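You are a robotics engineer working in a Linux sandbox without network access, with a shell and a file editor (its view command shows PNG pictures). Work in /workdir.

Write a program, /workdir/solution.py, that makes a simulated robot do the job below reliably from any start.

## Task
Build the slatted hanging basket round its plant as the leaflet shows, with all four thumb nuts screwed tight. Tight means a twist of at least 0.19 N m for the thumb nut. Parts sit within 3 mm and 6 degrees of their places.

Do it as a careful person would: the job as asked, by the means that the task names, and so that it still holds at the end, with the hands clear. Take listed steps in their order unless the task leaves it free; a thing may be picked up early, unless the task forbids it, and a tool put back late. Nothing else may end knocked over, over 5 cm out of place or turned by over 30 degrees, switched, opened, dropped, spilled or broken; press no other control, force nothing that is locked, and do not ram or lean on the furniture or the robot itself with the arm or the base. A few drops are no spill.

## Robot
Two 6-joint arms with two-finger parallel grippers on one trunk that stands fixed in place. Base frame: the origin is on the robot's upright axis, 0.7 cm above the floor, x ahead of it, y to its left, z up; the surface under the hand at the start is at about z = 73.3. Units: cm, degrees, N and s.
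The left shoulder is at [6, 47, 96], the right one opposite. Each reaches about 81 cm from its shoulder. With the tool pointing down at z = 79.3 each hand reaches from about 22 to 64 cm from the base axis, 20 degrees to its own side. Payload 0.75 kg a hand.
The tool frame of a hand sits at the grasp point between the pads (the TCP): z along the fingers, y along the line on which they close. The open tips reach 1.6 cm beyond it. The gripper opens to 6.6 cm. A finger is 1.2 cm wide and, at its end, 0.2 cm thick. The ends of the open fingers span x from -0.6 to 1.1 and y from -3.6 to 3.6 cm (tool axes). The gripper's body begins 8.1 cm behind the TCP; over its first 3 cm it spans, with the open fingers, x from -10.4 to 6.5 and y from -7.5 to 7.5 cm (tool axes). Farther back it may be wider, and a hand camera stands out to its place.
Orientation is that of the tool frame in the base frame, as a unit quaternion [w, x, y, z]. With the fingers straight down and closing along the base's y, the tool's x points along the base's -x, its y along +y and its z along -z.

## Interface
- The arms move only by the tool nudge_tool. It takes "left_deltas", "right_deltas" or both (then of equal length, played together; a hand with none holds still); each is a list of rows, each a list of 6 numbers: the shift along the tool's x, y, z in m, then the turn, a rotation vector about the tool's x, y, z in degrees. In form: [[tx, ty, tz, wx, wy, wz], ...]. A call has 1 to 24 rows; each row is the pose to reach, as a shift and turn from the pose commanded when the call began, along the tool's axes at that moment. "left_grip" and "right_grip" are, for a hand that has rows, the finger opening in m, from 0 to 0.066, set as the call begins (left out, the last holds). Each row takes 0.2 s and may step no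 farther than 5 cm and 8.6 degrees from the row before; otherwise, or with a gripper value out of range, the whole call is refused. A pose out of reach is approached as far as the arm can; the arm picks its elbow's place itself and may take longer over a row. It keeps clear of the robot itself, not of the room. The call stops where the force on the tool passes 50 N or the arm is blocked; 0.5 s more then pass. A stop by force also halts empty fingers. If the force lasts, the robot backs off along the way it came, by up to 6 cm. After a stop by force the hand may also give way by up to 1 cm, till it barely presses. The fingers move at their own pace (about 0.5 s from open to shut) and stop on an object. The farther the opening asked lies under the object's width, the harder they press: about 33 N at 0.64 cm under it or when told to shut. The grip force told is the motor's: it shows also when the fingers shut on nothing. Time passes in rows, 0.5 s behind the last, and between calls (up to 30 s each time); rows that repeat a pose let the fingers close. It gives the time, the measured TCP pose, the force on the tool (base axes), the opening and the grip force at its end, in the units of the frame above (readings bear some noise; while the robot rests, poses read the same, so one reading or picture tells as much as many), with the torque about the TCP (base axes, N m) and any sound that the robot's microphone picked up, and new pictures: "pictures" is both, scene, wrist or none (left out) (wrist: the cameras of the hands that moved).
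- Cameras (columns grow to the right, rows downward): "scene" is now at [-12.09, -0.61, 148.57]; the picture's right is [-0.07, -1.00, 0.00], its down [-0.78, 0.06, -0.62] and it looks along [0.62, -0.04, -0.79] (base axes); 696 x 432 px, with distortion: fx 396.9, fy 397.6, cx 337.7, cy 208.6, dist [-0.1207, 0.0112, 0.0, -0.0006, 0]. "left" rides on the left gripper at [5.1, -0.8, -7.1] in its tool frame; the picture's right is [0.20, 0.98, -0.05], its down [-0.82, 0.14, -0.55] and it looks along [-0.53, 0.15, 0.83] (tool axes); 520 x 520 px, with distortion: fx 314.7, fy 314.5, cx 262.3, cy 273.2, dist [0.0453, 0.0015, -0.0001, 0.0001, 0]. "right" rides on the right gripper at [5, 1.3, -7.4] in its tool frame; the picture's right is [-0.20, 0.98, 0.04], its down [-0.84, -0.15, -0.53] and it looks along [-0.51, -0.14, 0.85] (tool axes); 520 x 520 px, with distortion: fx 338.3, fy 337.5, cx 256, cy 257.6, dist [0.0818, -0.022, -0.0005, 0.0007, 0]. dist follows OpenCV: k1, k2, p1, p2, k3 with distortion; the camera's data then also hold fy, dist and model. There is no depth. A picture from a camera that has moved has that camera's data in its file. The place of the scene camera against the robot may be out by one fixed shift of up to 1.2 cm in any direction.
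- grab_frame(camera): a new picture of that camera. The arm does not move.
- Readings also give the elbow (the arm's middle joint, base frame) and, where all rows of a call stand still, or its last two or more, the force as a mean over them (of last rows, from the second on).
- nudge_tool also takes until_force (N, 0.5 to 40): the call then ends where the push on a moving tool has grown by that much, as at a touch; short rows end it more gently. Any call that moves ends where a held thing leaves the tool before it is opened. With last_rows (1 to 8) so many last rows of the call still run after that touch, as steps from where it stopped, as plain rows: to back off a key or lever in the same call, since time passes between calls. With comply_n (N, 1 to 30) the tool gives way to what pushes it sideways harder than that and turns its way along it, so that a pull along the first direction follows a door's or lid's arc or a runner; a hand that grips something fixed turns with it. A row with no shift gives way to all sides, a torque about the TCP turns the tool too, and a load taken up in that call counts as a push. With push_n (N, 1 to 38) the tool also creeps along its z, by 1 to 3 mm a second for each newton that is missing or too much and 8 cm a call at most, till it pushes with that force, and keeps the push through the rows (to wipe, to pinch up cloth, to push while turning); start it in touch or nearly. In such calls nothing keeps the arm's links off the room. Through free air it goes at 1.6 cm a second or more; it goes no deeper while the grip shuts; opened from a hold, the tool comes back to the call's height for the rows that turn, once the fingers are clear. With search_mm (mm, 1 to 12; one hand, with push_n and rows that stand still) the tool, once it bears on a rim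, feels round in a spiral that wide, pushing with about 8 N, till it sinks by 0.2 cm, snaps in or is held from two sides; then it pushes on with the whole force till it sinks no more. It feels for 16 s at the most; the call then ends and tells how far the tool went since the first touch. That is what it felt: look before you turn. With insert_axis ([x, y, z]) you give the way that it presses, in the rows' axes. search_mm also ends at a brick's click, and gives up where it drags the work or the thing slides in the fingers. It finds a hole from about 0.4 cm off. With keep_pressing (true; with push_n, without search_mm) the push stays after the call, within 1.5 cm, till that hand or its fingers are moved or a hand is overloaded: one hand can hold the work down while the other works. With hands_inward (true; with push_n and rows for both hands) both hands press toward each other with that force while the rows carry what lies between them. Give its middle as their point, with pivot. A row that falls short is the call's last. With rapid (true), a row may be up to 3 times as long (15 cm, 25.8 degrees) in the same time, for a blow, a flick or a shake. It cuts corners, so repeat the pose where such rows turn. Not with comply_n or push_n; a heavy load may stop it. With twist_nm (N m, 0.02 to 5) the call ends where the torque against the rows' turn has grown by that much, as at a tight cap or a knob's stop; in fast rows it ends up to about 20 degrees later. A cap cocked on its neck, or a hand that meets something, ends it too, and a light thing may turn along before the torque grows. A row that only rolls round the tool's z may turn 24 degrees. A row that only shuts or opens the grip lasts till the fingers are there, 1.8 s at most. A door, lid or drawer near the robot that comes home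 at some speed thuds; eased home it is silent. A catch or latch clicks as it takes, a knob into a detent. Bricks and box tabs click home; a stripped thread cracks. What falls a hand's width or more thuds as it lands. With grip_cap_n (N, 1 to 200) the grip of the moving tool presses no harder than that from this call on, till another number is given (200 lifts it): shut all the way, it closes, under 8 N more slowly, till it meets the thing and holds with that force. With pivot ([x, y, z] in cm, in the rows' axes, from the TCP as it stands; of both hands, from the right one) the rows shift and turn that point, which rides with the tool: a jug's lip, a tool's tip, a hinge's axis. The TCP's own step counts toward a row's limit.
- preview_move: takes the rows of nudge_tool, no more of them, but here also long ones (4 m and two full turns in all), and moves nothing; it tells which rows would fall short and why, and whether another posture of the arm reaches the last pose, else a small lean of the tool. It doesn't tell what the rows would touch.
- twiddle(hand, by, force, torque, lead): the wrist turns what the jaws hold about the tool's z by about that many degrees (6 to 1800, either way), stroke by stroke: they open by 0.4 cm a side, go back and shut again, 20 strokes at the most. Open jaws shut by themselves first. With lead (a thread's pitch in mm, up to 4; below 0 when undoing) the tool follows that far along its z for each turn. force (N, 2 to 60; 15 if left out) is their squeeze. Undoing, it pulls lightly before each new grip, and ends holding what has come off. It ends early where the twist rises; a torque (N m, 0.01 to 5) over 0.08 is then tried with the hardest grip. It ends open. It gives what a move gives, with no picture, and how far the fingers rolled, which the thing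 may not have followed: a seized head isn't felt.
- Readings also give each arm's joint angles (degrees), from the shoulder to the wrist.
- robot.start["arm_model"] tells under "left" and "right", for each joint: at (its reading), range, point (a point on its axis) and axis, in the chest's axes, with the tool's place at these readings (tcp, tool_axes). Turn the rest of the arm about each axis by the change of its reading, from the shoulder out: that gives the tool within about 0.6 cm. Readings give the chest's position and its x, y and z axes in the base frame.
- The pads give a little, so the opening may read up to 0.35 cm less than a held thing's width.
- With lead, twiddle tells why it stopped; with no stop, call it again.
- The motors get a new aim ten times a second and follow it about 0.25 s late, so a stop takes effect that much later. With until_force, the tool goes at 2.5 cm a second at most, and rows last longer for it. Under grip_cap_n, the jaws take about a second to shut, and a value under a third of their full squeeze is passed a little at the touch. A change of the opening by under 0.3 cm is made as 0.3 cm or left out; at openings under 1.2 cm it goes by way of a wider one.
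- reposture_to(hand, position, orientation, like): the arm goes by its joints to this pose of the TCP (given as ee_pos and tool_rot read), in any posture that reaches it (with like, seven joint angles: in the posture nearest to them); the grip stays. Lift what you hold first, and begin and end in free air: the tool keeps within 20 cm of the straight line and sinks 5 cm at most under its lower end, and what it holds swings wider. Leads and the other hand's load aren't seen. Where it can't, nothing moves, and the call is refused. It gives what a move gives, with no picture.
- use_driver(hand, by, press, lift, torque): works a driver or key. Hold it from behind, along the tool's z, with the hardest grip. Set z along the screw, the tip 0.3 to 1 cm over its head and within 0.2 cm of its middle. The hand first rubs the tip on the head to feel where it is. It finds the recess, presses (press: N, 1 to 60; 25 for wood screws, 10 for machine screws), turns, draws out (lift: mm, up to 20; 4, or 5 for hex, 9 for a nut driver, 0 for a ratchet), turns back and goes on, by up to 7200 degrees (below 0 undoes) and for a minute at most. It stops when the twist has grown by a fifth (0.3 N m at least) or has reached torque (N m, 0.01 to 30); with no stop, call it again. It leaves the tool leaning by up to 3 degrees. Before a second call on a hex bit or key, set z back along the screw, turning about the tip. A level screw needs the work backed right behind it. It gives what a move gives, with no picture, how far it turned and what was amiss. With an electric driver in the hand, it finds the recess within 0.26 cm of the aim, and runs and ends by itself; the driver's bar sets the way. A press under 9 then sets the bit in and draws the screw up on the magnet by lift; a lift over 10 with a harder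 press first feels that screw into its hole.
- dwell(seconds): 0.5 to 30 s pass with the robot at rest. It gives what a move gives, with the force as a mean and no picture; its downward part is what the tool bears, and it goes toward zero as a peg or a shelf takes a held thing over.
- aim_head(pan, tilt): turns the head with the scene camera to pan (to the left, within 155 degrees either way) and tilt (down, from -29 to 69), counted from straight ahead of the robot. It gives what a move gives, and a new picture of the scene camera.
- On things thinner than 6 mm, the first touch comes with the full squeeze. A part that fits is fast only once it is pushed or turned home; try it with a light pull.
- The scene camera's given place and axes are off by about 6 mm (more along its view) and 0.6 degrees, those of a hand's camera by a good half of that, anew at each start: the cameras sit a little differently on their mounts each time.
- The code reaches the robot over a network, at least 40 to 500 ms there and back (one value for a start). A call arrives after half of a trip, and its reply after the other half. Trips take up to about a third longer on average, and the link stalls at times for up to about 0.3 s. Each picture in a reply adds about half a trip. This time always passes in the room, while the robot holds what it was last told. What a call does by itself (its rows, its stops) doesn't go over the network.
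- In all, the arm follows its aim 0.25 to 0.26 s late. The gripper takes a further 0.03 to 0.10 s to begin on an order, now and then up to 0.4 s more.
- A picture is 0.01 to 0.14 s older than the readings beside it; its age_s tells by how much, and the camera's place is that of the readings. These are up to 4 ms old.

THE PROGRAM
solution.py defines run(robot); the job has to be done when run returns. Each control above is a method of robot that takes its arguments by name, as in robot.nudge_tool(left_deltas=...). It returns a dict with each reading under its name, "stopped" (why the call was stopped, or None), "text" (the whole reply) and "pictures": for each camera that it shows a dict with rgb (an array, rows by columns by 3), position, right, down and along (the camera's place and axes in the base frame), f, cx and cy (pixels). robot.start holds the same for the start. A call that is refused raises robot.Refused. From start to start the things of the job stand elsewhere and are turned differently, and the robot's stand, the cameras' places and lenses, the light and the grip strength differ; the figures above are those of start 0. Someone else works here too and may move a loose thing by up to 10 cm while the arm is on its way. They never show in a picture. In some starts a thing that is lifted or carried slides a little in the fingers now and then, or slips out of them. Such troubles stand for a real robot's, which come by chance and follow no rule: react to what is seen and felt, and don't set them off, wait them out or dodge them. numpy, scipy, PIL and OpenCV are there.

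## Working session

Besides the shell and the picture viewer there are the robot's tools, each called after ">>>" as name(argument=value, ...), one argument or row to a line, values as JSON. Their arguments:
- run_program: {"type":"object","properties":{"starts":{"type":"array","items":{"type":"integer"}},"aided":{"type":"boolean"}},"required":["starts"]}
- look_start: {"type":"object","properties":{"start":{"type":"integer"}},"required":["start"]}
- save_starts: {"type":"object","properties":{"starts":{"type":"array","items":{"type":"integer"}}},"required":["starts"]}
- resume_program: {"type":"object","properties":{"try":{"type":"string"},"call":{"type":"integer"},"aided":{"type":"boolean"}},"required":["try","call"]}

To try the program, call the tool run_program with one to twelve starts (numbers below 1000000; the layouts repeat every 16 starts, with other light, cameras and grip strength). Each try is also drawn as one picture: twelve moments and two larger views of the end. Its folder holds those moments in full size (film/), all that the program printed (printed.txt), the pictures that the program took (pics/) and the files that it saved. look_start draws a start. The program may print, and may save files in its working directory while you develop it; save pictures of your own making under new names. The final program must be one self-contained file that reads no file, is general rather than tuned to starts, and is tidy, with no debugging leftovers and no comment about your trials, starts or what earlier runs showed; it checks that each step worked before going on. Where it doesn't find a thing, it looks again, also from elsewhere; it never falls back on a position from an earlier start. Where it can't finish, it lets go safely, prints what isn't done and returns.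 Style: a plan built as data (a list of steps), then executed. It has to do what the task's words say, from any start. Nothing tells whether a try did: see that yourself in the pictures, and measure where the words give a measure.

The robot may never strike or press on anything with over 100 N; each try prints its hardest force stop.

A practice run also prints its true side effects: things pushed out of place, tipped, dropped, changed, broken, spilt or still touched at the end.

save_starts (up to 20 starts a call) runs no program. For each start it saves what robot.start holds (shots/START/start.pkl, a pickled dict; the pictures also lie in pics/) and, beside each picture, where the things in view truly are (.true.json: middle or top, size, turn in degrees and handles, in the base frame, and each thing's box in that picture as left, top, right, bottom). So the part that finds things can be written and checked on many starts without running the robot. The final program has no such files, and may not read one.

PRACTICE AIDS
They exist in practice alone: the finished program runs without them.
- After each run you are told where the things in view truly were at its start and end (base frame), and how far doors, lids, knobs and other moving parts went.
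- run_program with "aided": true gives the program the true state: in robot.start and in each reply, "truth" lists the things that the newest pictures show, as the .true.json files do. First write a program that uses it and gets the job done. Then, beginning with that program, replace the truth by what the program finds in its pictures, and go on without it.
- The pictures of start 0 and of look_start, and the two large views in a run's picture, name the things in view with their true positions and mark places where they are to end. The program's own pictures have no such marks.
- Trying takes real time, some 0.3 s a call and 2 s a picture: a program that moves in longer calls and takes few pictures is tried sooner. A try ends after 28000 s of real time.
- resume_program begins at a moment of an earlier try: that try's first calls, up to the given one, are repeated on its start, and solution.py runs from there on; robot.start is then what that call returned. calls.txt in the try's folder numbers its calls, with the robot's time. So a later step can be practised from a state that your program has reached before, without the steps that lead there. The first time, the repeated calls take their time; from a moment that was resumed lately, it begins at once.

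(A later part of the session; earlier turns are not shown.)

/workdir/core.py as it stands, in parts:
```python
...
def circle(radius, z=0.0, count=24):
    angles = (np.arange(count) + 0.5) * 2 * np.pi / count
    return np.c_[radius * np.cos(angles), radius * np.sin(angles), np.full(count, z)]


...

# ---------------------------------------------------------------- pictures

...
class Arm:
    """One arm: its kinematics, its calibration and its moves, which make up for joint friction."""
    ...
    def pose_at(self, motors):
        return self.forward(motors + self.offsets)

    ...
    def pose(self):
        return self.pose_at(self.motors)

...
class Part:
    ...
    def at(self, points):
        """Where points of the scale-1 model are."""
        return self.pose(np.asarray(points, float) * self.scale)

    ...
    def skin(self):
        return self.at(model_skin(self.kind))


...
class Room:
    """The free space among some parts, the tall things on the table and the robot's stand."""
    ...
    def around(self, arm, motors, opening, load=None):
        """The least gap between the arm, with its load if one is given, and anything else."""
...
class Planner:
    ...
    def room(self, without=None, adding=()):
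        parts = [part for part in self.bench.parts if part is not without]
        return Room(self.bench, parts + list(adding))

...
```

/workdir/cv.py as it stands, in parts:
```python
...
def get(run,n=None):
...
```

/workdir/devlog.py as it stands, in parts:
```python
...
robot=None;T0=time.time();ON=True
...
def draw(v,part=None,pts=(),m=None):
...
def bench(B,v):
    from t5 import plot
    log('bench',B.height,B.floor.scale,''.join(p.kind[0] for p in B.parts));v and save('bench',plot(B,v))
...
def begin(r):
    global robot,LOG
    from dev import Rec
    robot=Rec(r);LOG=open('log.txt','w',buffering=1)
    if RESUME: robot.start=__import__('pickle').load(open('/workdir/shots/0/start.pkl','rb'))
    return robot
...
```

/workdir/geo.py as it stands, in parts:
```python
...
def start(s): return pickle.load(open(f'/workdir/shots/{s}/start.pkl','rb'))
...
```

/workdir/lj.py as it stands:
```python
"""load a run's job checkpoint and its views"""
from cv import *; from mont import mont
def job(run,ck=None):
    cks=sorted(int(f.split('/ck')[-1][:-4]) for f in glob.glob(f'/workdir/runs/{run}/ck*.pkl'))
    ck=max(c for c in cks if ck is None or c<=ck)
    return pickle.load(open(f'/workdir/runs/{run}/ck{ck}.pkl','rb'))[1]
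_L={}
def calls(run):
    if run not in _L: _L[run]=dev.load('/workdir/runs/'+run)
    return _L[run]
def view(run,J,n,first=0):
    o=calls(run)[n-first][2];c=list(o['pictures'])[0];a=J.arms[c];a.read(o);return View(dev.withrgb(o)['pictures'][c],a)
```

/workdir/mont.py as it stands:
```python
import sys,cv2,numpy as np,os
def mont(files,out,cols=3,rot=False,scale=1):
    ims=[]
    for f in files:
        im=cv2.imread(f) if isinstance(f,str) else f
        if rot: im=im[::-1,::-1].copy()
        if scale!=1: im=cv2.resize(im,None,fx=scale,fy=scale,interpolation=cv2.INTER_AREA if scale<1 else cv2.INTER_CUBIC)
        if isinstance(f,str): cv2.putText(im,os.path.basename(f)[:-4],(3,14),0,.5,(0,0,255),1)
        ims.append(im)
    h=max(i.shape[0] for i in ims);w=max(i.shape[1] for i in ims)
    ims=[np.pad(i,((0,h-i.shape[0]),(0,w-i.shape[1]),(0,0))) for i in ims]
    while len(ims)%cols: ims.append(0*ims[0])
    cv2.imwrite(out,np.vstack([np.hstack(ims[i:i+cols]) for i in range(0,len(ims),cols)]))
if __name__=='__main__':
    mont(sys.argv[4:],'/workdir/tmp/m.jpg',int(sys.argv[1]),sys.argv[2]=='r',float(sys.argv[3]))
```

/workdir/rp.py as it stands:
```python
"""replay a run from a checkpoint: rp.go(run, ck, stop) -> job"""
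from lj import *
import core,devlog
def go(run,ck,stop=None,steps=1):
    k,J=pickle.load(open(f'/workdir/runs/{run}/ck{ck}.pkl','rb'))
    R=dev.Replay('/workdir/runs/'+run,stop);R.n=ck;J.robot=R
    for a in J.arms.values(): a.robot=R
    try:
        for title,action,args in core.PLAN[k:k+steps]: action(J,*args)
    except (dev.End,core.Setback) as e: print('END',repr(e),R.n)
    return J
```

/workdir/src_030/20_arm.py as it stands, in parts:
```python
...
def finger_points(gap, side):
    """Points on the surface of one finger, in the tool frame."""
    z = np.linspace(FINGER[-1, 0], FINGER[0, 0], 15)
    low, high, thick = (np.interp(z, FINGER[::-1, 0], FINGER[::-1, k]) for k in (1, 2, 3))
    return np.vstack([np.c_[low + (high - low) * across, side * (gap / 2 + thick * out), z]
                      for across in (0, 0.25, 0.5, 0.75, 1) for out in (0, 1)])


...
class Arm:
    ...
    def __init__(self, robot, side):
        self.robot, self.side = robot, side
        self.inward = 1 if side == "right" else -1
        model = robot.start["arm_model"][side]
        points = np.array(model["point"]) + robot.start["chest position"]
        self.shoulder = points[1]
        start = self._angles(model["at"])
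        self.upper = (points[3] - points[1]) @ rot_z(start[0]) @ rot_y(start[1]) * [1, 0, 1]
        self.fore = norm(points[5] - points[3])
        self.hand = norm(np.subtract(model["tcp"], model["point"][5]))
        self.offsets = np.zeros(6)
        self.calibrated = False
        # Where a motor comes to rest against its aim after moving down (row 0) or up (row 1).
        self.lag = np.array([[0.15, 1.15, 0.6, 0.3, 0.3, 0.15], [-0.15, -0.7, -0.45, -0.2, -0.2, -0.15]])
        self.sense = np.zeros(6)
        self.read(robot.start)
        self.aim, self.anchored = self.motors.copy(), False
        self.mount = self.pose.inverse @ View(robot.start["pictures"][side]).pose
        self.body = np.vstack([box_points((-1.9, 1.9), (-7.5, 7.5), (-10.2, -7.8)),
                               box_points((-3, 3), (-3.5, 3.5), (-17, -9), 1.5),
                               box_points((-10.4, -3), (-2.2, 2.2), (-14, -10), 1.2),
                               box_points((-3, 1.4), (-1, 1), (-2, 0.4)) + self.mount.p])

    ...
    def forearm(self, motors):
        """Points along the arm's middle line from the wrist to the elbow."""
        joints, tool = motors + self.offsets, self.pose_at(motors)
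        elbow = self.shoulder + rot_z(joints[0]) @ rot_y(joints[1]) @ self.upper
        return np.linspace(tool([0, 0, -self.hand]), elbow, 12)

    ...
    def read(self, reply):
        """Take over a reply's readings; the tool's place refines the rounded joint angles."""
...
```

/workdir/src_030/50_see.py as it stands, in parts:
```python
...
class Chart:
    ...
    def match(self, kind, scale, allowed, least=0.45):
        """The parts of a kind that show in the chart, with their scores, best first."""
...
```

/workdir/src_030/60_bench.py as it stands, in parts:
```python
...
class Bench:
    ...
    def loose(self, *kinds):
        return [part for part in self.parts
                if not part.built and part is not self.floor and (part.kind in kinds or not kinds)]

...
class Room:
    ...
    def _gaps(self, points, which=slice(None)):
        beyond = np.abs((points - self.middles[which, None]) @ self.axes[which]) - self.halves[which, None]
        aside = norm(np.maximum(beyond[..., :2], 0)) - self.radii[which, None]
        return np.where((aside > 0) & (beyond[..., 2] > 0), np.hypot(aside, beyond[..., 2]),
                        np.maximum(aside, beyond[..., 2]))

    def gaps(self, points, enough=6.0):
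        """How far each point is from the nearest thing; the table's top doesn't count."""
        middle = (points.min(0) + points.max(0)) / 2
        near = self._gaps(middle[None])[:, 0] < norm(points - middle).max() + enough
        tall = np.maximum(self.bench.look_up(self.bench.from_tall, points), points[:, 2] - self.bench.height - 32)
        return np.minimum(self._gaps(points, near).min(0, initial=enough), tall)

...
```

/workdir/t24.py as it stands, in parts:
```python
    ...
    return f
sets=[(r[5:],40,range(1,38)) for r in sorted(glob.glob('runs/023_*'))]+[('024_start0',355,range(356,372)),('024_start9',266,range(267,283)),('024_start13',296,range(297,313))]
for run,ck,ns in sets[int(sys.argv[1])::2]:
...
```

View /workdir/tmp/m.jpg

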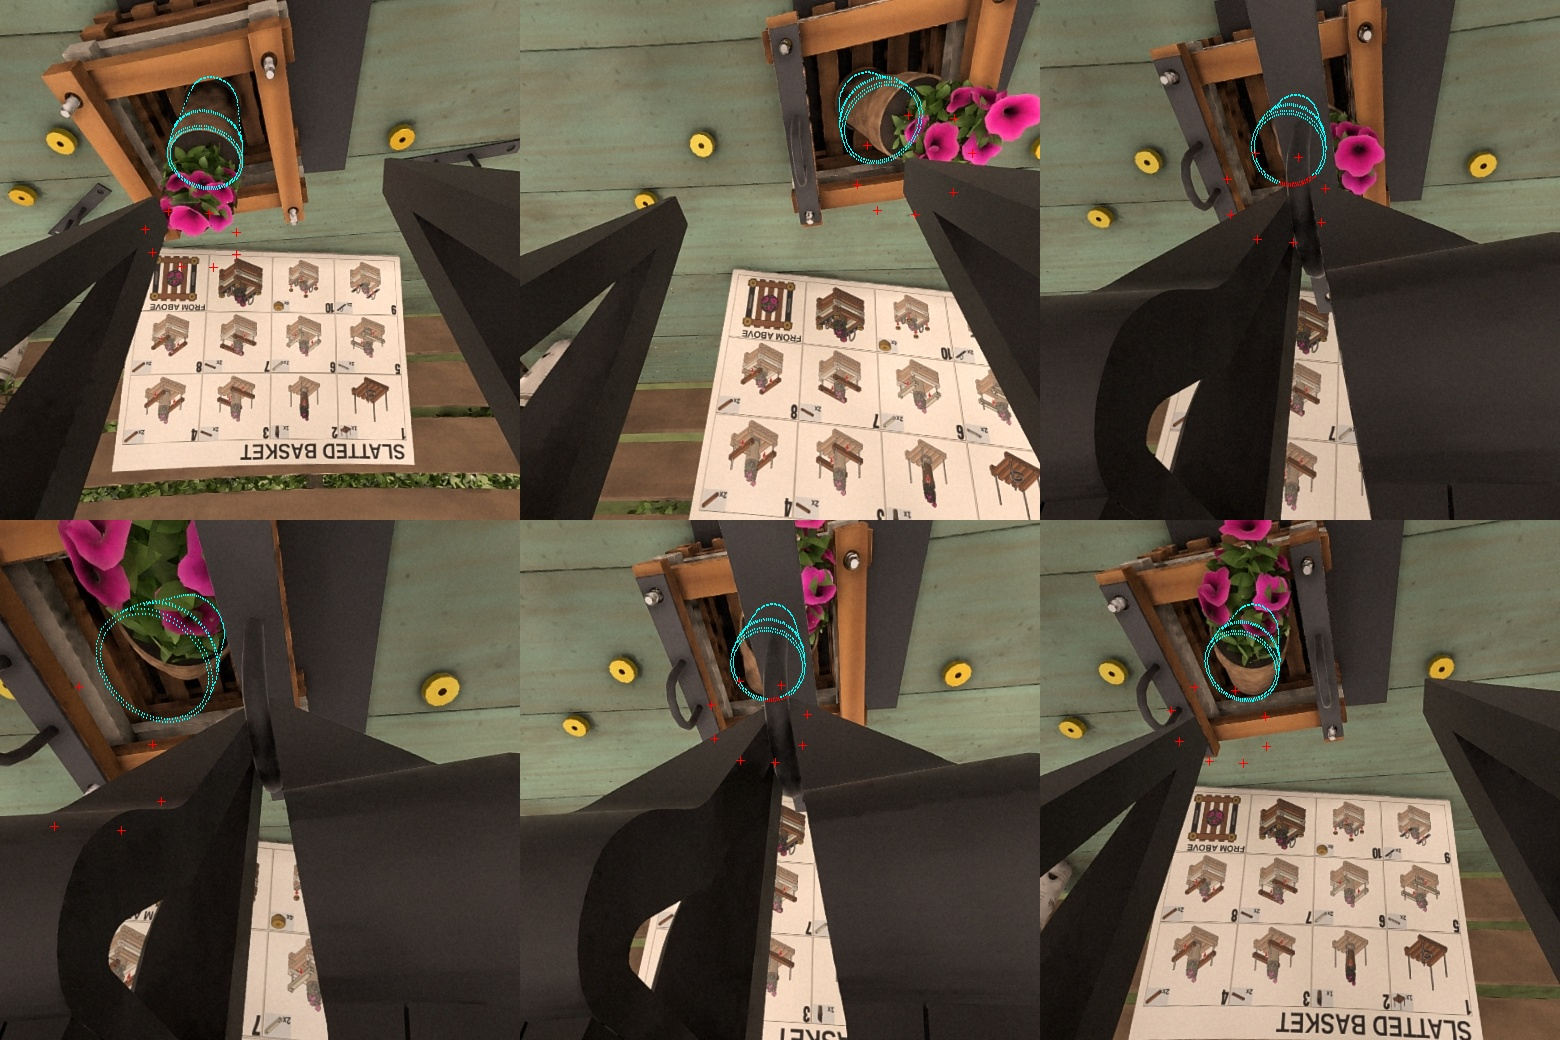

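```bash
cd /workdir && awk '/STEP 16 /,/STEP 17/' runs/030_start85/log.txt | cut -c1-130; python - <<'E'
from lj import *
import rp,devlog,gc
C=calls('030_start85')
J=job('030_start85',476)
B=J.bench;pl=[p for p in B.parts if p.kind=='plant'][0];print(pl.pose.p)
ims=[]
for n in range(477,498):
    if C[n][2].get('pictures'):
        v=view('030_start85',J,n);im=devlog.draw(v,pl,pl.at(circle(2.8,17,8)));cv2.putText(im,str(n),(5,20),0,.7,(0,0,255),2);ims.append(im)
mont(ims,'tmp/m.jpg',4,scale=.75)
import core
orig=core.Arm.follow
def f(self,path,**k):
    h=[x for x in gc.get_objects() if isinstance(x,core.Builder) and x.arm is self][0]
    load=replace(h.part,pose=h.hold).skin() if h.part else None;room=Room(h.bench,[p for p in h.bench.parts if p.kind=='plant'])
    if len(path)>2:
        print(self.robot.n,self.pose_at(path[-1]).p,round(self.pose_at(path[-1]).yaw),np.round([room.around(self,m,self.gap,load) for m in path],1))
    return orig(self,path,**k)
core.Arm.follow=f
devlog.ON=False
rp.go('030_start85',476,497)
E
```

```text
[476] === STEP 16 thread a strap of layer 7 on the rods t 1033.3 real 876
[476] TAKE strap [ 55.03 -45.32  73.35] 1.26 0.0 drop 0
[478] look strap share 0.95 [-0.01  0.05  0.17] [ 0.    0.08 -0.05] z 73.53
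[479] look strap share 0.9 [-0.   -0.   -0.02] [ 0.13 -0.03 -0.07] z 73.5
[481] at grasp [ 0.03 -0.03  0.04] [-0.7  0.1  1.4]
[482] gap 0.22 0.49
[483] hold strap share 0.98 [-0.1   0.   -0.09] [ 0.03 -0.11 -0.23]
[486] hold strap share 0.96 [-0.06  0.02  0.  ] [0.24 0.17 0.09]
[486] basket 0.86 [-0.03  0.    0.02] [ 0.05  0.09 -0.25]
[491] settled [-0.    0.03  0.01  0.    0.   -0.  ]
[492] depth 0.3 [-0.09  0.   -0.12 -0.1   0.07 -0.11] [ 1.8 -0.2  2.1]
[493] depth 0.9 [-0.06  0.   -0.06 -0.06 -0.04 -0.12] [1.1 0.  1.6]
[493] hold strap share 1.0 [0.11 0.03 0.21] [ 0.49  0.19 -0.09]
[494] down 0 [-0.04  0.02 -0.03] [1.7 0.3 3. ]
[497] basket 0.84 [0.02 0.03 0.04] [-0.04  0.15 -0.05]
[497] seat strap share 0.92 [0.02 0.03 0.19] [-0.15 -1.31 -0.08]
[497] === STEP 17 thread a strap of layer 7 on the rods t 1073.3 real 913
[ 41.05 -23.23  76.27]
476 [ 56.57 -47.91  86.48] -56 [5.7 5.7 5.7 5.7 5.7 5.7 5.7 5.7 5.7 5.7 5.7 5.7 5.7 5.7 5.6 5.3 4.5 3.5 3.4 3.6 4.2 4.2 2.5 2.5 2.5 2.5 2.5 2.5 2.5]
478 [ 54.91 -45.4   80.55] -56 [2.5 2.5 2.5 2.2 2.2 2.2 2.2]
479 [ 54.95 -45.38  77.82] -56 [2.2 2.2 2.2 2.2]
482 [ 55.01 -45.33  79.98] -56 [2.2 2.2 2.2]
483 [ 38.15 -25.95 101.17] -176 [2.2 2.2 2.2 2.2 2.2 2.1 2.1 2.5 3.3 4.2 5.4 5.7 5.7 5.7 5.5 4.2 2.8 2.1 2.4 3.3 4.2 4.2 4.2]
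485 [ 41.42 -29.11  93.45] -176 [4.3 4.3 4.3 2.6 2.4 2.4 2.3 2.3]
486 [ 41.45 -29.13  91.67] -176 [2.1 1.9 1.7]
496 [ 38.29 -29.18 101.81] -175 [1.1 1.1 1.1 1.8 3.1 5.3 5.7 5.7 5.7]
```

View /workdir/tmp/m.jpg

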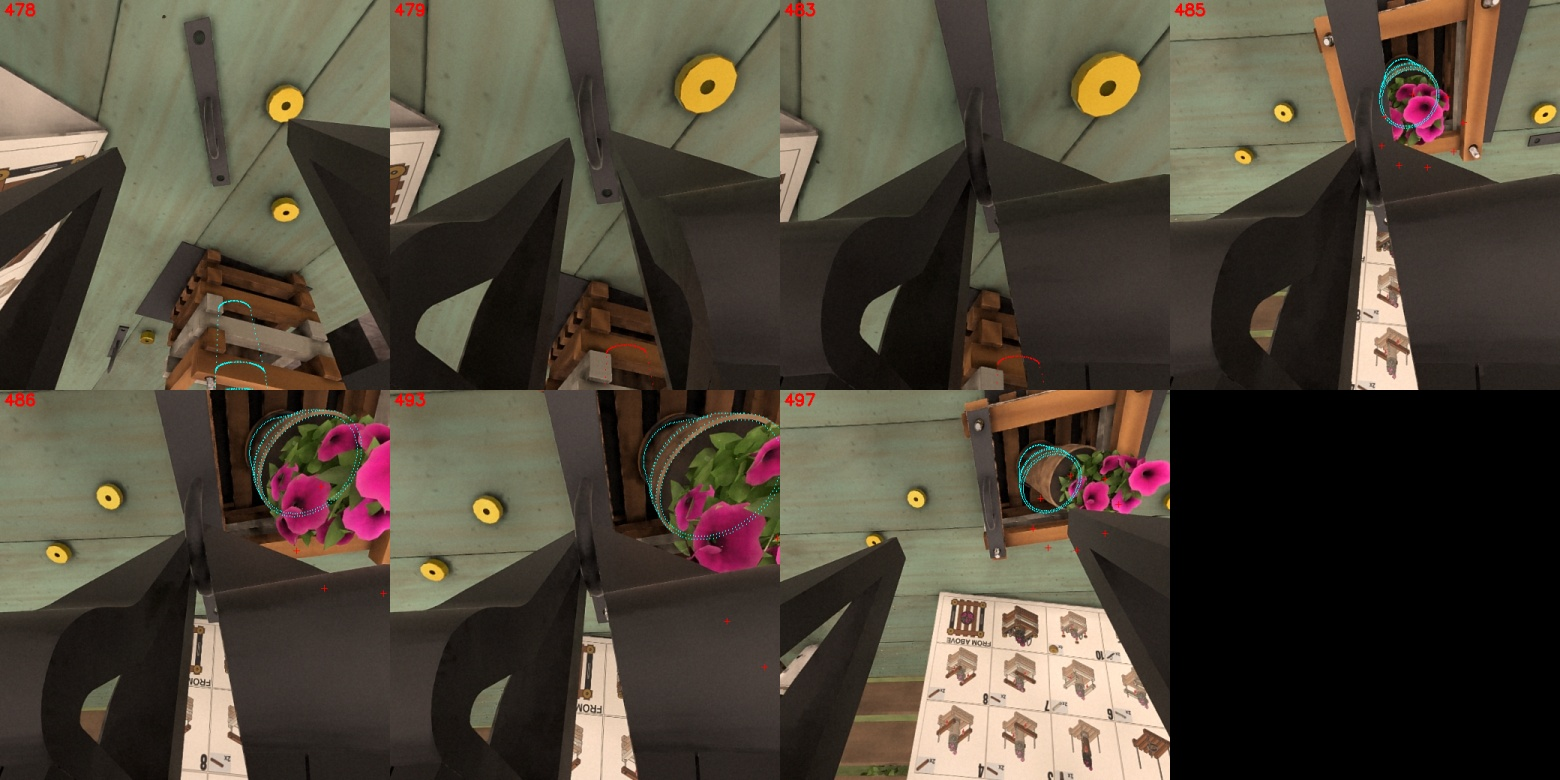

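```bash
cd /workdir && awk '/STEP 20 /,0' runs/030_start86/log.txt | cut -c1-130 | head -20; python - <<'E'
from lj import *
import re
L=open('runs/030_start86/log.txt').read()
n=int(re.search(r'\[(\d+)\] !!! SETBACK Setback\(.the fingers met',L).group(1))
J=job('030_start86',n);C=calls('030_start86');print(J.bench.height,J.bench.floor.pose.p,J.bench.floor.pose.yaw,[(p.kind,p.pose.p) for p in J.bench.loose()])
ims=[]
for k in range(n-5,n+2):
    name,kw,o=C[k];s='left' if 'left_deltas' in kw else 'right';a=J.arms[s];a.read(o);print(k,s,a.pose.p,a.pose.R[:,2],a.motors,a.force,a.gap,o['text'][:0])
    if o.get('pictures'): ims.append(view('030_start86',J,k).rgb[...,::-1].copy())
mont(ims,'tmp/m.jpg',2)
E
echo; grep -n "SETBACK" runs/030_start80/log.txt | cut -c1-200
```

```text
[649] === STEP 20 start nut 2 on its rod t 1303.4 real 1398
[649] TAKE nut [ 26.02 -40.93  72.85] 3.72 0.0 drop 1.13
[651] look nut share 0.94 [0.03 0.02 0.04] [0. 0. 0.] z 72.9
[652] look nut share 0.9 [ 0.04 -0.02  0.09] [0. 0. 0.] z 72.99
[654] !!! SETBACK Setback('the fingers met something on their way to a nut')
[673] find basket 1 0.79 [-0.04  0.05 -0.06] 0.22
[673] bench 72.88 0.94 pbbbbbbbbwwwwssnfnnn
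[673] TAKE nut [ 26.04 -40.9   72.84] 3.75 0.0 drop 1.13
[675] look nut share 0.91 [-0.02 -0.01  0.07] [0. 0. 0.] z 72.91
[676] look nut share 0.9 [ 0.07 -0.01  0.07] [0. 0. 0.] z 72.98
[680] !!! SETBACK Setback('the fingers met something on their way to a nut')
[699] find basket 1 0.85 [-0.06  0.08 -0.04] 0.1
[699] bench 72.88 0.94 pbbbbbbbbwwwwssnfnnn
[699] TAKE nut [ 26.01 -40.91  72.85] 3.73 0.0 drop 1.13
[701] look nut share 0.88 [0.03 0.02 0.02] [0. 0. 0.] z 72.87
[702] look nut share 0.86 [ 0.03 -0.02  0.11] [0. 0. 0.] z 72.98
[706] !!! SETBACK Setback('the fingers met something on their way to a nut')
[725] find basket 1 0.82 [-0.06  0.05 -0.07] 0.15
[725] bench 72.88 0.94 pbbbbbbbbwwwwssnfnnn
[725] TAKE nut [ 26.06 -40.91  72.81] 3.8 0.0 drop 1.13
72.88213920236882 [ 41.09 -17.49  73.13] 30.955546168461265 [('nut', array([24.91, 26.61, 72.84])), ('nut', array([39.09, 30.88, 72.85])), ('nut', array([ 26.02, -40.93,  72.85]))]
649 right [43.22 -9.73 91.06] [-0. -0. -1.] [  45.55   37.88   61.31   -1.18   81.82 -113.1 ] [ 0.  -0.9 -2. ] 3.34 
650 right [ 29.16 -41.71  88.81] [ 0.01  0.   -1.  ] [  13.32  -12.27  138.32   -1.09   54.4  -150.4 ] [-0.4 -0.8  2.3] 6.6 
651 right [ 29.04 -41.76  86.68] [ 0.01  0.   -1.  ] [  13.33   -9.29  140.53   -1.18   49.21 -150.3 ] [ 0.3 -0.8  2.6] 6.6 
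652 right [ 26.17 -40.71  78.17] [ 0.01  0.   -1.  ] [  17.79    4.79  150.16   -1.1    25.54 -145.6 ] [0.6 0.2 2.6] 3.7 
653 right [ 26.17 -40.82  78.11] [ 0.  0. -1.] [  17.5     4.94  150.15   -1.1    25.51 -146.4 ] [-1.9 -0.1  1.9] 3.7 
654 right [ 26.2  -40.84  76.72] [ 0.01  0.   -1.  ] [  17.49    8.62  150.38   -1.3    21.48 -146.4 ] [ 0.7 -0.3  2.8] 3.7 
655 right [ 26.11 -40.79  81.43] [ 0.02  0.   -1.  ] [  17.67   -3.87  149.72   -1.22   33.8  -146.4 ] [ 0.2 -0.5 -3.8] 3.7 

28:[88] !!! SETBACK Setback('the left arm was stopped: stopped in row 6 (left hand): the held thing left the tool; the commanded pose is now the measured one')
410:[869] !!! SETBACK Setback('the left arm was stopped: stopped in row 5 (left hand): the held thing left the tool; the commanded pose is now the measured one')
444:[927] !!! SETBACK Setback('the left arm was stopped: stopped in row 1 (left hand): the force on the tool passed its limit at 60 N (the readings are from after the stop); the commanded pose is now 
445:[930] !!! SETBACK Setback("the fingers don't hold a nut as they should")
446:[932] !!! SETBACK Setback("the fingers don't hold a nut as they should")
447:[934] !!! SETBACK Setback("the fingers don't hold a nut as they should")
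448:[936] !!! SETBACK Setback("the fingers don't hold a nut as they should")
449:[938] !!! SETBACK Setback("the fingers don't hold a nut as they should")
450:[940] !!! SETBACK Setback("the fingers don't hold a nut as they should")
451:[942] !!! SETBACK Setback("the fingers don't hold a nut as they should")
452:[944] !!! SETBACK Setback("the fingers don't hold a nut as they should")
```

View /workdir/tmp/m.jpg

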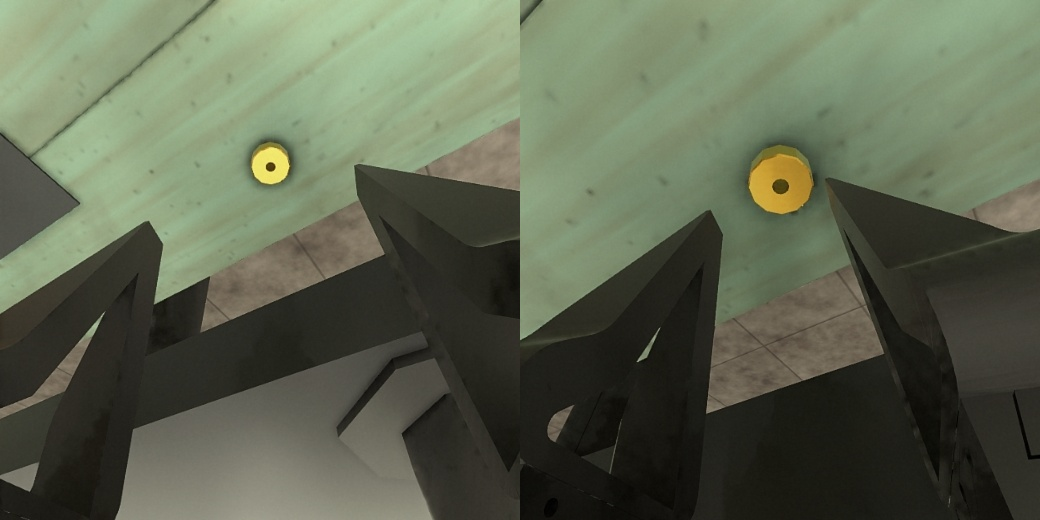

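```bash
cd /workdir && python - <<'E'
from lj import *
import re
C=calls('030_start86');print(C[654][2]['text'][:900]);print(C[654][1]);print(C[654][2].keys())
J=job('030_start86',654);a=J.arms['right'];a.read(C[654][2]);print(a.pose.R)
room=Room(J.bench,[]);b=a.pose(a.body);g=room.gaps(b);print(g.min(),b[g.argmin()],a.body[g.argmin()],room.gaps(a.forearm(a.motors),10).min(),a.forearm(a.motors)[[0,-1]])
print(pickle.load(open('shots/0/start.pkl','rb'))['arm_model']['right'])
import collections
cnt=collections.Counter()
for r in sorted(glob.glob('runs/023_*')+glob.glob('runs/030_*')):
    r=r[5:];C=calls(r)
    for k,(nm,kw,o) in enumerate(C):
        t=o.get('text','') if isinstance(o,dict) else ''
        for l in t.split('\n'):
            if not re.match(r'(clock|left_|right_|chest|head)',l): cnt[(re.sub(r'[-\d.]+','#',l)[:150])]+=1
            if 'short' in l: print(r,k,l[:200])
    import lj;lj._L.clear()
for k,v in cnt.most_common(30): print(v,k)
E
```

```text
clock: 1314.7
left_ee_pos: [29.59, 59.47, 104.78]
left_tool_rot: [-0.059, -0.226, 0.972, -0.015]
left_force: [3.5, 1.6, 1.0]
left_ft_torque: [0.05, -0.08, -0.02]
left_finger_gap: 1.46
left_gripper_force: 0.1
left_joint angles: [-27.9, -12.8, 0.0, 106.5, 0.0, 93.3, -1.8]
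left_elbow: [5.3, 46.59, 126.6]
right_ee_pos: [26.06, -40.85, 76.78]
right_tool_rot: [0.005, 0.992, -0.13, -0.002]
right_force: [0.7, -0.3, 2.8]
right_ft_torque: [-0.03, 0.16, -0.03]
right_finger_gap: 3.7
right_gripper_force: 0.1
right_joint angles: [17.5, 8.6, 0.0, 150.4, -1.3, 21.5, -146.4]
right_elbow: [15.91, -43.89, 124.8]
right hand out of reach, approached as far as the arm can: row 3 (row 3: the arm would meet the robot's body; short by 0.6 cm and 0.0 degrees)
right joints allow a turn about the tool's z of: [300.0, 0.0]
chest position: [0.0, 0.01, 96.01]
chest axes: [[1.0, 0.0, 0.0], [0.0, 1.0, 0.0], [0.0, 0.0, 1
{'right_deltas': [[-0.0017615068485413588, 0.0005257042210551077, 0.007224735847074299, 0.06116287281002313, 0.022063991452650603, 0.062142092678470866], [-0.0019218833085012932, 0.0006634537353468062, 0.0141624720925779, 0.056065615480958626, -0.0482843957680654, 0.01818012658565615], [-0.002082245654136372, 0.000800903471990182, 0.021100136027574764, 0.05107397986769313, -0.11861568075089514, -0.024661964703876122], [0.0036512451642933285, -0.0027474063299153784, 0.02671194395042477, 0.48167126295420737, 0.5062715765343897, -0.061149903880380566], [0.0036512451642933285, -0.0027474063299153784, 0.02671194395042477, 0.48167126295420737, 0.5062715765343897, -0.061149903880380566]]}
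dict_keys(['stopped', 'text', 'clock', 'left_ee_pos', 'left_tool_rot', 'left_force', 'left_ft_torque', 'left_finger_gap', 'left_gripper_force', 'left_joint angles', 'left_elbow', 'right_ee_pos', 'right_tool_rot', 'right_force', 'right_ft_torque', 'right_finger_gap', 'right_gripper_force', 'right_joint angles', 'right_elbow', 'right hand out of reach, approached as far as the arm can', "right joints allow a turn about the tool's z of", 'chest position', 'chest axes', 'head pan, tilt', 'pictures'])
[[ 0.97 -0.26  0.01]
 [-0.26 -0.97  0.  ]
 [ 0.01 -0.   -1.  ]]
2.3282175390236186 [ 22.38 -47.6   84.49] [-1.9  7.5 -7.8] 10.0 [[ 26.07 -40.85  96.7 ]
 [ 15.95 -43.94 124.77]]
{'at': [43.7, 20.74, 0.0, 81.29, 0.15, 78.7, 43.51], 'range': [[-175.0, 175.0], [-104.0, 70.0], [0.0, 0.0], [2.0, 178.0], [-175.0, 175.0], [-105.0, 126.0], [-175.0, 175.0]], 'point': [[6.0, -47.0, -4.8], [6.0, -47.0, 0.0], [6.0, -47.0, 0.0], [17.71, -35.81, 25.95], [31.85, -22.3, 21.78], [38.92, -15.54, 19.69], [38.8, -15.61, 9.22]], 'axis': [[0.0, 0.0, 1.0], [-0.6909, 0.723, 0.0], [0.0, 0.0, 0.0], [-0.6909, 0.723, 0.0], [0.7071, 0.6757, -0.2084], [-0.6905, 0.7233, 0.0025], [-0.011, -0.007, -0.9999]], 'slides': [False, False, False, False, False, False, False], 'tcp': [38.71, -15.68, -0.28], 'tool_axes': [[-0.9999, -0.002, 0.0102], [-0.0021, 1.0, -0.0069], [-0.0102, -0.007, -0.9999]]}
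030_start86 654 right hand out of reach, approached as far as the arm can: row 3 (row 3: the arm would meet the robot's body; short by 0.6 cm and 0.0 degrees)
030_start86 680 right hand out of reach, approached as far as the arm can: row 5 (row 5: the arm would meet the robot's body; short by 0.8 cm and 0.0 degrees)
030_start86 732 right hand out of reach, approached as far as the arm can: row 6 (row 6: the arm would meet the robot's body; short by 0.4 cm and 0.0 degrees)
18260 right joints allow a turn about the tool's z of: [#, #]
6096 left joints allow a turn about the tool's z of: [#, #]
18 stops so far: #, the hardest at # N
8 stopped in row # (right hand): the held thing left the tool; the commanded pose is now the measured one
7 stopped in row # (left hand): the held thing left the tool; the commanded pose is now the measured one
4 heard: thud
3 right hand out of reach, approached as far as the arm can: row # (row #: the arm would meet the robot's body; short by # cm and # degrees)
1 stopped in row # (left hand): the force on the tool passed its limit at # N (the readings are from after the stop); the commanded pose is now the meas
```

```bash
cd /workdir && sed -n 400,446p runs/030_start80/log.txt | cut -c1-170; d=runs/030_start80/d; python mont.py 4 n 0.75 $(ls $d/* | tail -8)
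```

```text
[853] stroke [0.26 0.27 0.33 0.45] [-0.3  3.2 17.8] [ 0.19  0.25 -0.24]
[855] basket 0.72 [-0.92 -0.84 -0.04] [-0.08 -0.4  -9.58]
[855] nut nut share 0.82 [ 0.01  0.04 -0.2 ] [0. 0. 0.]
[857] TIGHT 0.39 -0.2
[857] === STEP 22 start nut 3 on its rod t 1904.6 real 1955
[857] MOVE left nut 0 [43.24 -0.9  72.93] to [48.6  35.6  73.01] 0.0 1.0 0.4
[859] look nut share 0.97 [-0.02  0.11  0.09] [0. 0. 0.] z 73.02
[860] look nut share 0.94 [-0.01 -0.    0.02] [0. 0. 0.] z 73.05
[865] at grasp [-0.01  0.05 -0.09] [-4.6  5.5  0.6]
[866] gap 2.3 2.29
[869] !!! SETBACK Setback('the left arm was stopped: stopped in row 5 (left hand): the held thing left the tool; the commanded pose is now the measured one')
[891] find basket 1 0.81 [ 0.12 -0.04 -0.08] -0.1
[891] bench 73.01 0.93 pbbbbbbbbwwwwssnnfnn
[891] TAKE nut [46.29 38.75 72.52] 1.12 0.0 drop 1.12
[892] margin nut [46.29 38.75] 0.66 0.82 180
[892] margin nut [46.29 38.75] 0.66 0.67 90
[892] margin nut [46.29 38.75] 0.66 0.62 90
[892] look nut share 0.82 [-0.12  0.01  1.98] [180.   0.   0.] z 74.5
[892] MOVE left nut 180 [46.17 38.77 74.5 ] to [47.97 35.24 74.36] 120.0 -0.14 1.5
[893] margin nut [46.17 38.77] 0.68 0.69 180
[893] margin nut [46.17 38.77] 0.68 0.62 90
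[893] margin nut [46.17 38.77] 0.68 0.65 90
[893] look nut share 0.7 [-0.05  0.09  0.1 ] [0. 0. 0.] z 74.4
[894] look nut share 0.77 [-0.   -0.05  0.04] [0. 0. 0.] z 74.36
[899] at grasp [-0.07  0.02  0.24] [-0.4 -0.8 -2.6]
[900] gap 2.24 2.29
[905] lower 0.0 [ 0.08 -0.06 -0.01] [-2.6  1.6  1.5]
[906] lower -0.25 [ 0.18 -0.08 -0.03] [-0.1 -0.8  6. ]
[907] lower -0.5 [ 0.34 -0.1  -0.02] [-2.3  1.3 10.1]
[909] MOVE left nut 90 [48.15 35.03 74.17] to [48.49 35.54 73.11] 120.0 0.98 1.5
[911] margin nut [48.78 35.4 ] 0.56 0.73 90
[911] margin nut [48.78 35.4 ] 0.56 0.76 90
[911] margin nut [48.78 35.4 ] 0.56 0.61 90
[911] margin nut [48.78 35.4 ] 0.56 0.69 90
[911] margin nut [48.78 35.4 ] 0.56 0.63 90
[911] margin nut [48.78 35.4 ] 0.56 0.66 90
[911] margin nut [48.78 35.4 ] 0.56 0.73 90
[911] look nut share 0.76 [-0.01 -0.24 -0.14] [ 0.   -0.27 -0.  ] z 73.93
[912] look nut share 0.73 [ 0.03 -0.06 -0.03] [0.   0.45 0.  ] z 73.87
[918] at grasp [-0.06  0.02  0.02] [ 3.  -0.5 -3.3]
[919] gap 2.24 2.29
[924] lower 0.0 [-0.1   0.09 -0.08] [-0.1 -1.   1.4]
[925] lower -0.25 [-0.04  0.05 -0.12] [-12.8   5.   10.9]
[926] lower -0.5 [-0.01  0.04 -0.12] [-16.8   5.1  17.2]
[927] !!! SETBACK Setback('the left arm was stopped: stopped in row 1 (left hand): the force on the tool passed its limit at 60 N (the readings are from after the stop); 
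[930] !!! SETBACK Setback("the fingers don't hold a nut as they should")
[932] !!! SETBACK Setback("the fingers don't hold a nut as they should")
```

View /workdir/tmp/m.jpg

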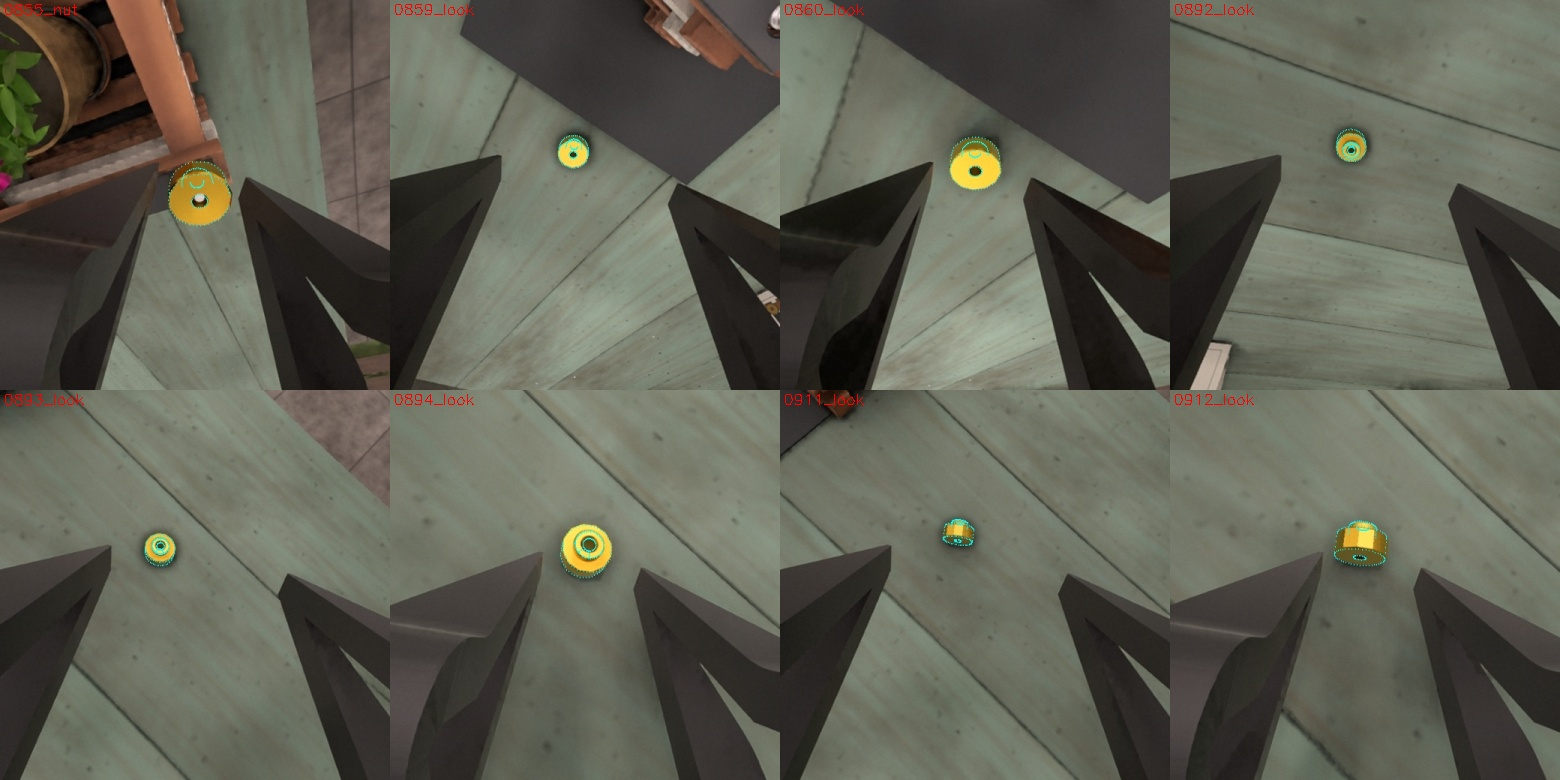

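```bash
cd /workdir && python - <<'E'
from lj import *
C=calls('030_start80');J=job('030_start80',927);a=J.arms['left'];print(J.bench.height)
for k in list(range(904,910))+list(range(922,933)):
    name,kw,o=C[k];a.read(o);tips=a.pose(np.vstack([finger_points(round(a.gap,1),s) for s in (-1,1)]));print(k,name,a.pose.p,a.pose.R[2],a.motors.round(1),a.force,a.gap,o['left_gripper_force'],'tip',round(tips[:,2].min()-J.bench.height,2),'body',round(a.pose(a.body)[:,2].min()-J.bench.height,2),kw.get('left_grip'))
print(C[927][2]['text'][-700:])
E
```

```text
73.00584466496251
904 nudge_tool [47.81 35.36 75.35] [-0.6 -0.  -0.8] [ -27.9   33.2  117.7   73.5   32.8 -130.6] [ 0.8 -0.3  0.3] 2.24 33.0 tip 0.64 body 3.45 None
905 nudge_tool [48.   35.15 75.15] [-0.6 -0.  -0.8] [ -28.2   33.8  117.1   73.8   33.1 -131.2] [-2.6  1.6  1.5] 2.24 32.4 tip 0.44 body 3.21 None
906 nudge_tool [48.1  35.13 75.12] [-0.61 -0.01 -0.79] [ -28.2   34.   117.1   74.8   33.1 -132. ] [-0.1 -0.8  6. ] 2.24 33.2 tip 0.41 body 3.13 None
907 nudge_tool [48.26 35.11 75.13] [-0.61 -0.01 -0.79] [ -28.1   34.1  117.1   75.7   32.9 -132.8] [-2.3  1.3 10.1] 2.24 33.0 tip 0.42 body 3.11 None
908 nudge_tool [48.13 35.15 74.81] [-0.61 -0.   -0.8 ] [ -28.1   34.5  116.9   75.2   32.9 -132.3] [-2.7  1.8  7.6] 3.65 0.0 tip 0.1 body 2.84 0.03692779766398917
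909 nudge_tool [46.68 34.28 77.5 ] [-0.61 -0.01 -0.79] [ -30.4   29.1  119.7   70.1   34.6 -129. ] [ 3.5 -2.  -3.2] 3.65 0.2 tip 2.77 body 5.51 None
922 nudge_tool [48.17 35.07 77.41] [-0.57 -0.01 -0.82] [ -27.2   29.7  116.8   64.6   32.4 -120.2] [-2.5  2.   1.8] 2.24 33.2 tip 2.68 body 5.81 None
923 nudge_tool [48.27 35.32 75.28] [-0.58 -0.   -0.82] [ -27.    33.4  116.3   69.8   31.7 -126.1] [-3.7  1.3  1.7] 2.24 32.7 tip 0.56 body 3.63 None
924 nudge_tool [48.04 35.42 74.83] [-0.57 -0.   -0.82] [ -27.    33.9  116.6   70.6   31.5 -127.2] [-0.1 -1.   1.4] 2.24 33.0 tip 0.11 body 3.22 None
925 nudge_tool [48.1  35.38 74.8 ] [-0.57  0.01 -0.82] [ -27.    34.   116.3   70.2   31.6 -126.2] [-12.8   5.   10.9] 2.24 33.1 tip 0.08 body 3.18 None
926 nudge_tool [48.13 35.37 74.8 ] [-0.58  0.   -0.82] [ -27.1   34.1  116.3   70.5   31.8 -127. ] [-16.8   5.1  17.2] 2.24 32.5 tip 0.08 body 3.15 None
927 nudge_tool [47.85 35.78 74.8 ] [-0.58  0.01 -0.82] [ -27.1   34.   116.7   70.3   32.5 -127. ] [-11.4   1.5  11.9] 3.58 0.1 tip 0.05 body 3.09 0.03692779766398917
928 nudge_tool [48.51 35.35 78.95] [-0.59 -0.02 -0.81] [ -27.1   27.7  116.9   63.9   33.8 -119.6] [ 4.4 -1.  -3. ] 3.26 0.0 tip 4.21 body 7.15 None
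929 reposture_to [48.39 35.38 78.81] [-0.59 -0.01 -0.81] [ -27.1   27.8  116.9   63.5   33.8 -119.3] [-1.2  0.   2. ] 3.26 0.0 tip 4.08 body 7.05 None
930 nudge_tool [47.94 37.   76.82] [-0.71 -0.   -0.71] [ -28.5   32.2  121.8   87.8   38.5 -144.3] [1.1 0.4 1.6] 3.26 0.0 tip 2.18 body 3.62 None
931 nudge_tool [47.91 37.02 80.33] [-0.71 -0.01 -0.71] [ -28.4   25.9  123.    81.8   38.4 -137. ] [ 2.5 -1.4 -3.7] 3.26 0.2 tip 5.67 body 7.13 None
932 nudge_tool [47.99 36.99 76.79] [-0.71 -0.01 -0.71] [ -28.4   32.3  121.7   88.    38.4 -144.7] [-2.7  1.9  1.7] 3.26 0.1 tip 2.14 body 3.6 None
l_rot: [-0.063, 0.381, 0.921, 0.042]
right_force: [-1.5, -0.6, -0.9]
right_mean force: [4.1, -2.56, 1.12]
right_ft_torque: [-0.01, -0.02, 0.02]
right_finger_gap: 6.56
right_gripper_force: 0.0
right_joint angles: [-34.6, -8.9, 0.0, 105.5, 3.2, 91.5, 10.1]
right_elbow: [7.0, -47.69, 126.58]
left joints allow a turn about the tool's z of: [300.0, -40.0]
chest position: [-0.05, -0.01, 95.99]
chest axes: [[1.0, -0.0001, 0.0006], [0.0001, 1.0, 0.0001], [-0.0006, -0.0001, 1.0]]
head pan, tilt: [3.2, 47.4]
stops so far: 1, the hardest at 60 N
stopped in row 1 (left hand): the force on the tool passed its limit at 60 N (the readings are from after the stop); the commanded pose is now the measured one
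```

```bash
cd /workdir && python - <<'E'
from lj import *
import lj,re
for r in sorted(glob.glob('runs/023_*')+glob.glob('runs/030_*')):
    r=r[5:];C=calls(r);J=job(r,45);room=Room(J.bench,[]);out=[]
    for k,(nm,kw,o) in enumerate(C):
        if nm!='nudge_tool' or not isinstance(o,dict): continue
        s='left' if 'left_deltas' in kw else 'right'
        if o[s+'_ee_pos'][0]>40 or o[s+'_ee_pos'][2]>85: continue
        a=J.arms[s];a.read(o);b=a.pose(a.body);g=room._gaps(b)[0]
        out.append((round(g.min(),1),k,b[g.argmin()].round(1).tolist(),a.body[g.argmin()].round(1).tolist()))
    print(r,sorted(out)[:1]);lj._L.clear()
E
grep -h " nut nut " runs/023_*/log.txt runs/030_*/log.txt | awk '{print $5}' | sort -n | head -12 | tr '\n' ' '; grep -h " pressed " runs/023_*/log.txt $(ls runs/030_*/log.txt | grep -v t85) | python -c "
import sys,re,numpy as np
R=np.array([[float(x) for x in re.findall(r'-?\d+\.?\d*',l.split('pressed')[1])] for l in sys.stdin])
np.set_printoptions(suppress=True)
print(len(R),np.sort(np.hypot(R[:,0],R[:,1]))[-10:]);print(R[R[:,2]>-.4])"; cat dry.py
```

```text
023_start64 [(np.float64(1.4), 214, [21.5, 31.5, 83.4], [6.9, -2.0, -9.1])]
023_start65 [(np.float64(1.3), 466, [21.4, -6.1, 84.1], [1.9, 7.5, -8.6])]
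023_start66 [(np.float64(1.2), 225, [21.3, -1.5, 83.9], [1.9, -7.5, -8.6])]
023_start68 [(np.float64(1.4), 378, [20.5, -50.7, 85.4], [0.4, -7.5, -7.8])]
023_start71 [(np.float64(2.0), 1013, [22.1, 2.0, 84.3], [6.4, -1.7, -8.9])]
023_start72 [(np.float64(0.4), 448, [20.5, 10.7, 84.2], [6.5, 2.5, -7.3])]
023_start73 [(np.float64(1.6), 286, [21.6, 5.9, 84.6], [6.4, 2.6, -7.3])]
023_start74 [(np.float64(2.2), 994, [22.3, 38.3, 83.1], [6.1, -2.4, -6.4])]
023_start75 [(np.float64(2.3), 637, [22.4, -14.1, 82.0], [6.0, 0.4, -8.8])]
023_start76 [(np.float64(2.1), 662, [22.2, -34.5, 84.0], [1.9, 7.5, -10.2])]
023_start77 [(np.float64(2.4), 516, [22.3, 0.1, 85.0], [1.9, 7.5, -10.2])]
023_start79 [(np.float64(1.7), 839, [21.7, 12.0, 84.8], [1.9, 7.5, -10.2])]
030_start101 [(np.float64(1.0), 103, [21.1, 7.3, 83.9], [6.1, 2.7, -7.4])]
030_start102 [(np.float64(1.2), 677, [15.6, -40.3, 85.2], [-10.4, 2.2, -10.0])]
030_start110 [(np.float64(3.6), 108, [22.7, -6.6, 86.5], [6.9, 0.6, -6.4])]
030_start80 [(np.float64(1.2), 485, [21.3, 0.8, 83.7], [1.9, 7.5, -9.4])]
030_start82 [(np.float64(1.2), 175, [21.2, 5.6, 84.6], [7.1, -0.6, -9.3])]
030_start83 [(np.float64(1.1), 243, [21.2, 8.6, 83.5], [6.7, 2.1, -9.1])]
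030_start85 [(np.float64(1.2), 102, [21.3, 6.6, 84.3], [6.1, 2.3, -7.8])]
030_start86 [(np.float64(1.7), 281, [21.8, -23.8, 83.9], [1.9, 7.5, -7.8])]
030_start87 [(np.float64(1.8), 1059, [21.9, 2.1, 83.8], [6.5, -1.7, -8.9])]
030_start91 [(np.float64(1.9), 543, [21.4, -17.8, 85.4], [3.0, -3.5, -15.7])]
030_start94 [(np.float64(3.1), 329, [23.1, -45.1, 84.8], [7.0, 1.0, -9.1])]
030_start99 [(np.float64(11.3), 105, [31.4, -37.3, 84.5], [1.9, 7.5, -7.8])]
0.37 0.42 0.43 0.56 0.56 0.57 0.59 0.6 0.63 0.65 0.65 0.65 81 [0.09219544 0.09486833 0.1029563  0.1077033  0.12041595 0.12083046
 0.12206556 0.13892444 0.14422205 0.17204651]
[[   0.05   -0.06   -0.27   -2.      1.9    12.2  -160.    160.  ]
 [   0.03   -0.05   -0.3    -3.4     2.3    10.9  -160.    160.  ]
 [   0.06    0.     -0.29   -3.      3.6     7.7  -160.    160.  ]
 [   0.03   -0.02   -0.31   -2.5     0.5    11.   -160.    160.  ]
 [   0.07    0.06   -0.25   -4.7    -1.2    14.8  -160.    160.  ]]
from cv import *; import time
class FakeHand:
    def __init__(s,arm,J): s.arm,s.J=arm,J
    def take(s,p,g): s.p=p;s.g=g
    def put_down(s,spot): s.p.pose=spot;o.append(f'[{s.arm.side[0]}:{s.p.kind[0]}{s.g.cost:.1f}]')
    def measure_floor(s): s.J.bench.measured=True
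    def check_seat(s,p): pass
    def give_up(s): pass
    def tighten(s,n):
        if n is None: return 0
        b=Builder(s.arm,s.J.planner);o.append(str(np.ptp(b.turning_range(n.pose.raised(2.3)))));return .3
    def travel(s,*a): pass
    def thread(s,seat,drop): s.p.pose=s.J.bench.floor.pose@seat;s.p.built=True;o.append(f'{s.p.kind[0]}{s.g.cost:.1f}'+(f'/{drop:.1f}' if drop and s.p.kind!='nut' else ''))
    set_plant=start_nut=thread
devlog.ON=False;import core;core.print=lambda *a:0
for k in map(int,sys.argv[1:]):
    a,B=pickle.load(open(f'cache/bench{k}.pkl','rb'));J=Job.__new__(Job);J.arms=a;J.bench=B;J.planner=P=Planner(B,list(a.values()));J.busy=None;J.hands={x:FakeHand(x,J) for x in a.values()};t0=time.time();o=[];f0=B.floor.pose
    for t,f,args in PLAN[1:]:
        try: f(J,*args)
        except Setback as e: o.append(f'<<{e} {[p.pose.p[:2].round().tolist() for p in B.loose(*args[:1])][:2]}>>')
        if B.site is None: break
    print(k,f'{P.builder.side} {P.builder.reach_to(f0.p):.0f}->{P.builder.reach_to(B.floor.pose.p):.0f} by {norm(f0.p-B.floor.pose.p):.0f} mat {B.look_up(B.from_mat,B.floor.pose.p):.0f}',*o,'%.0fs'%(time.time()-t0),flush=True)
```

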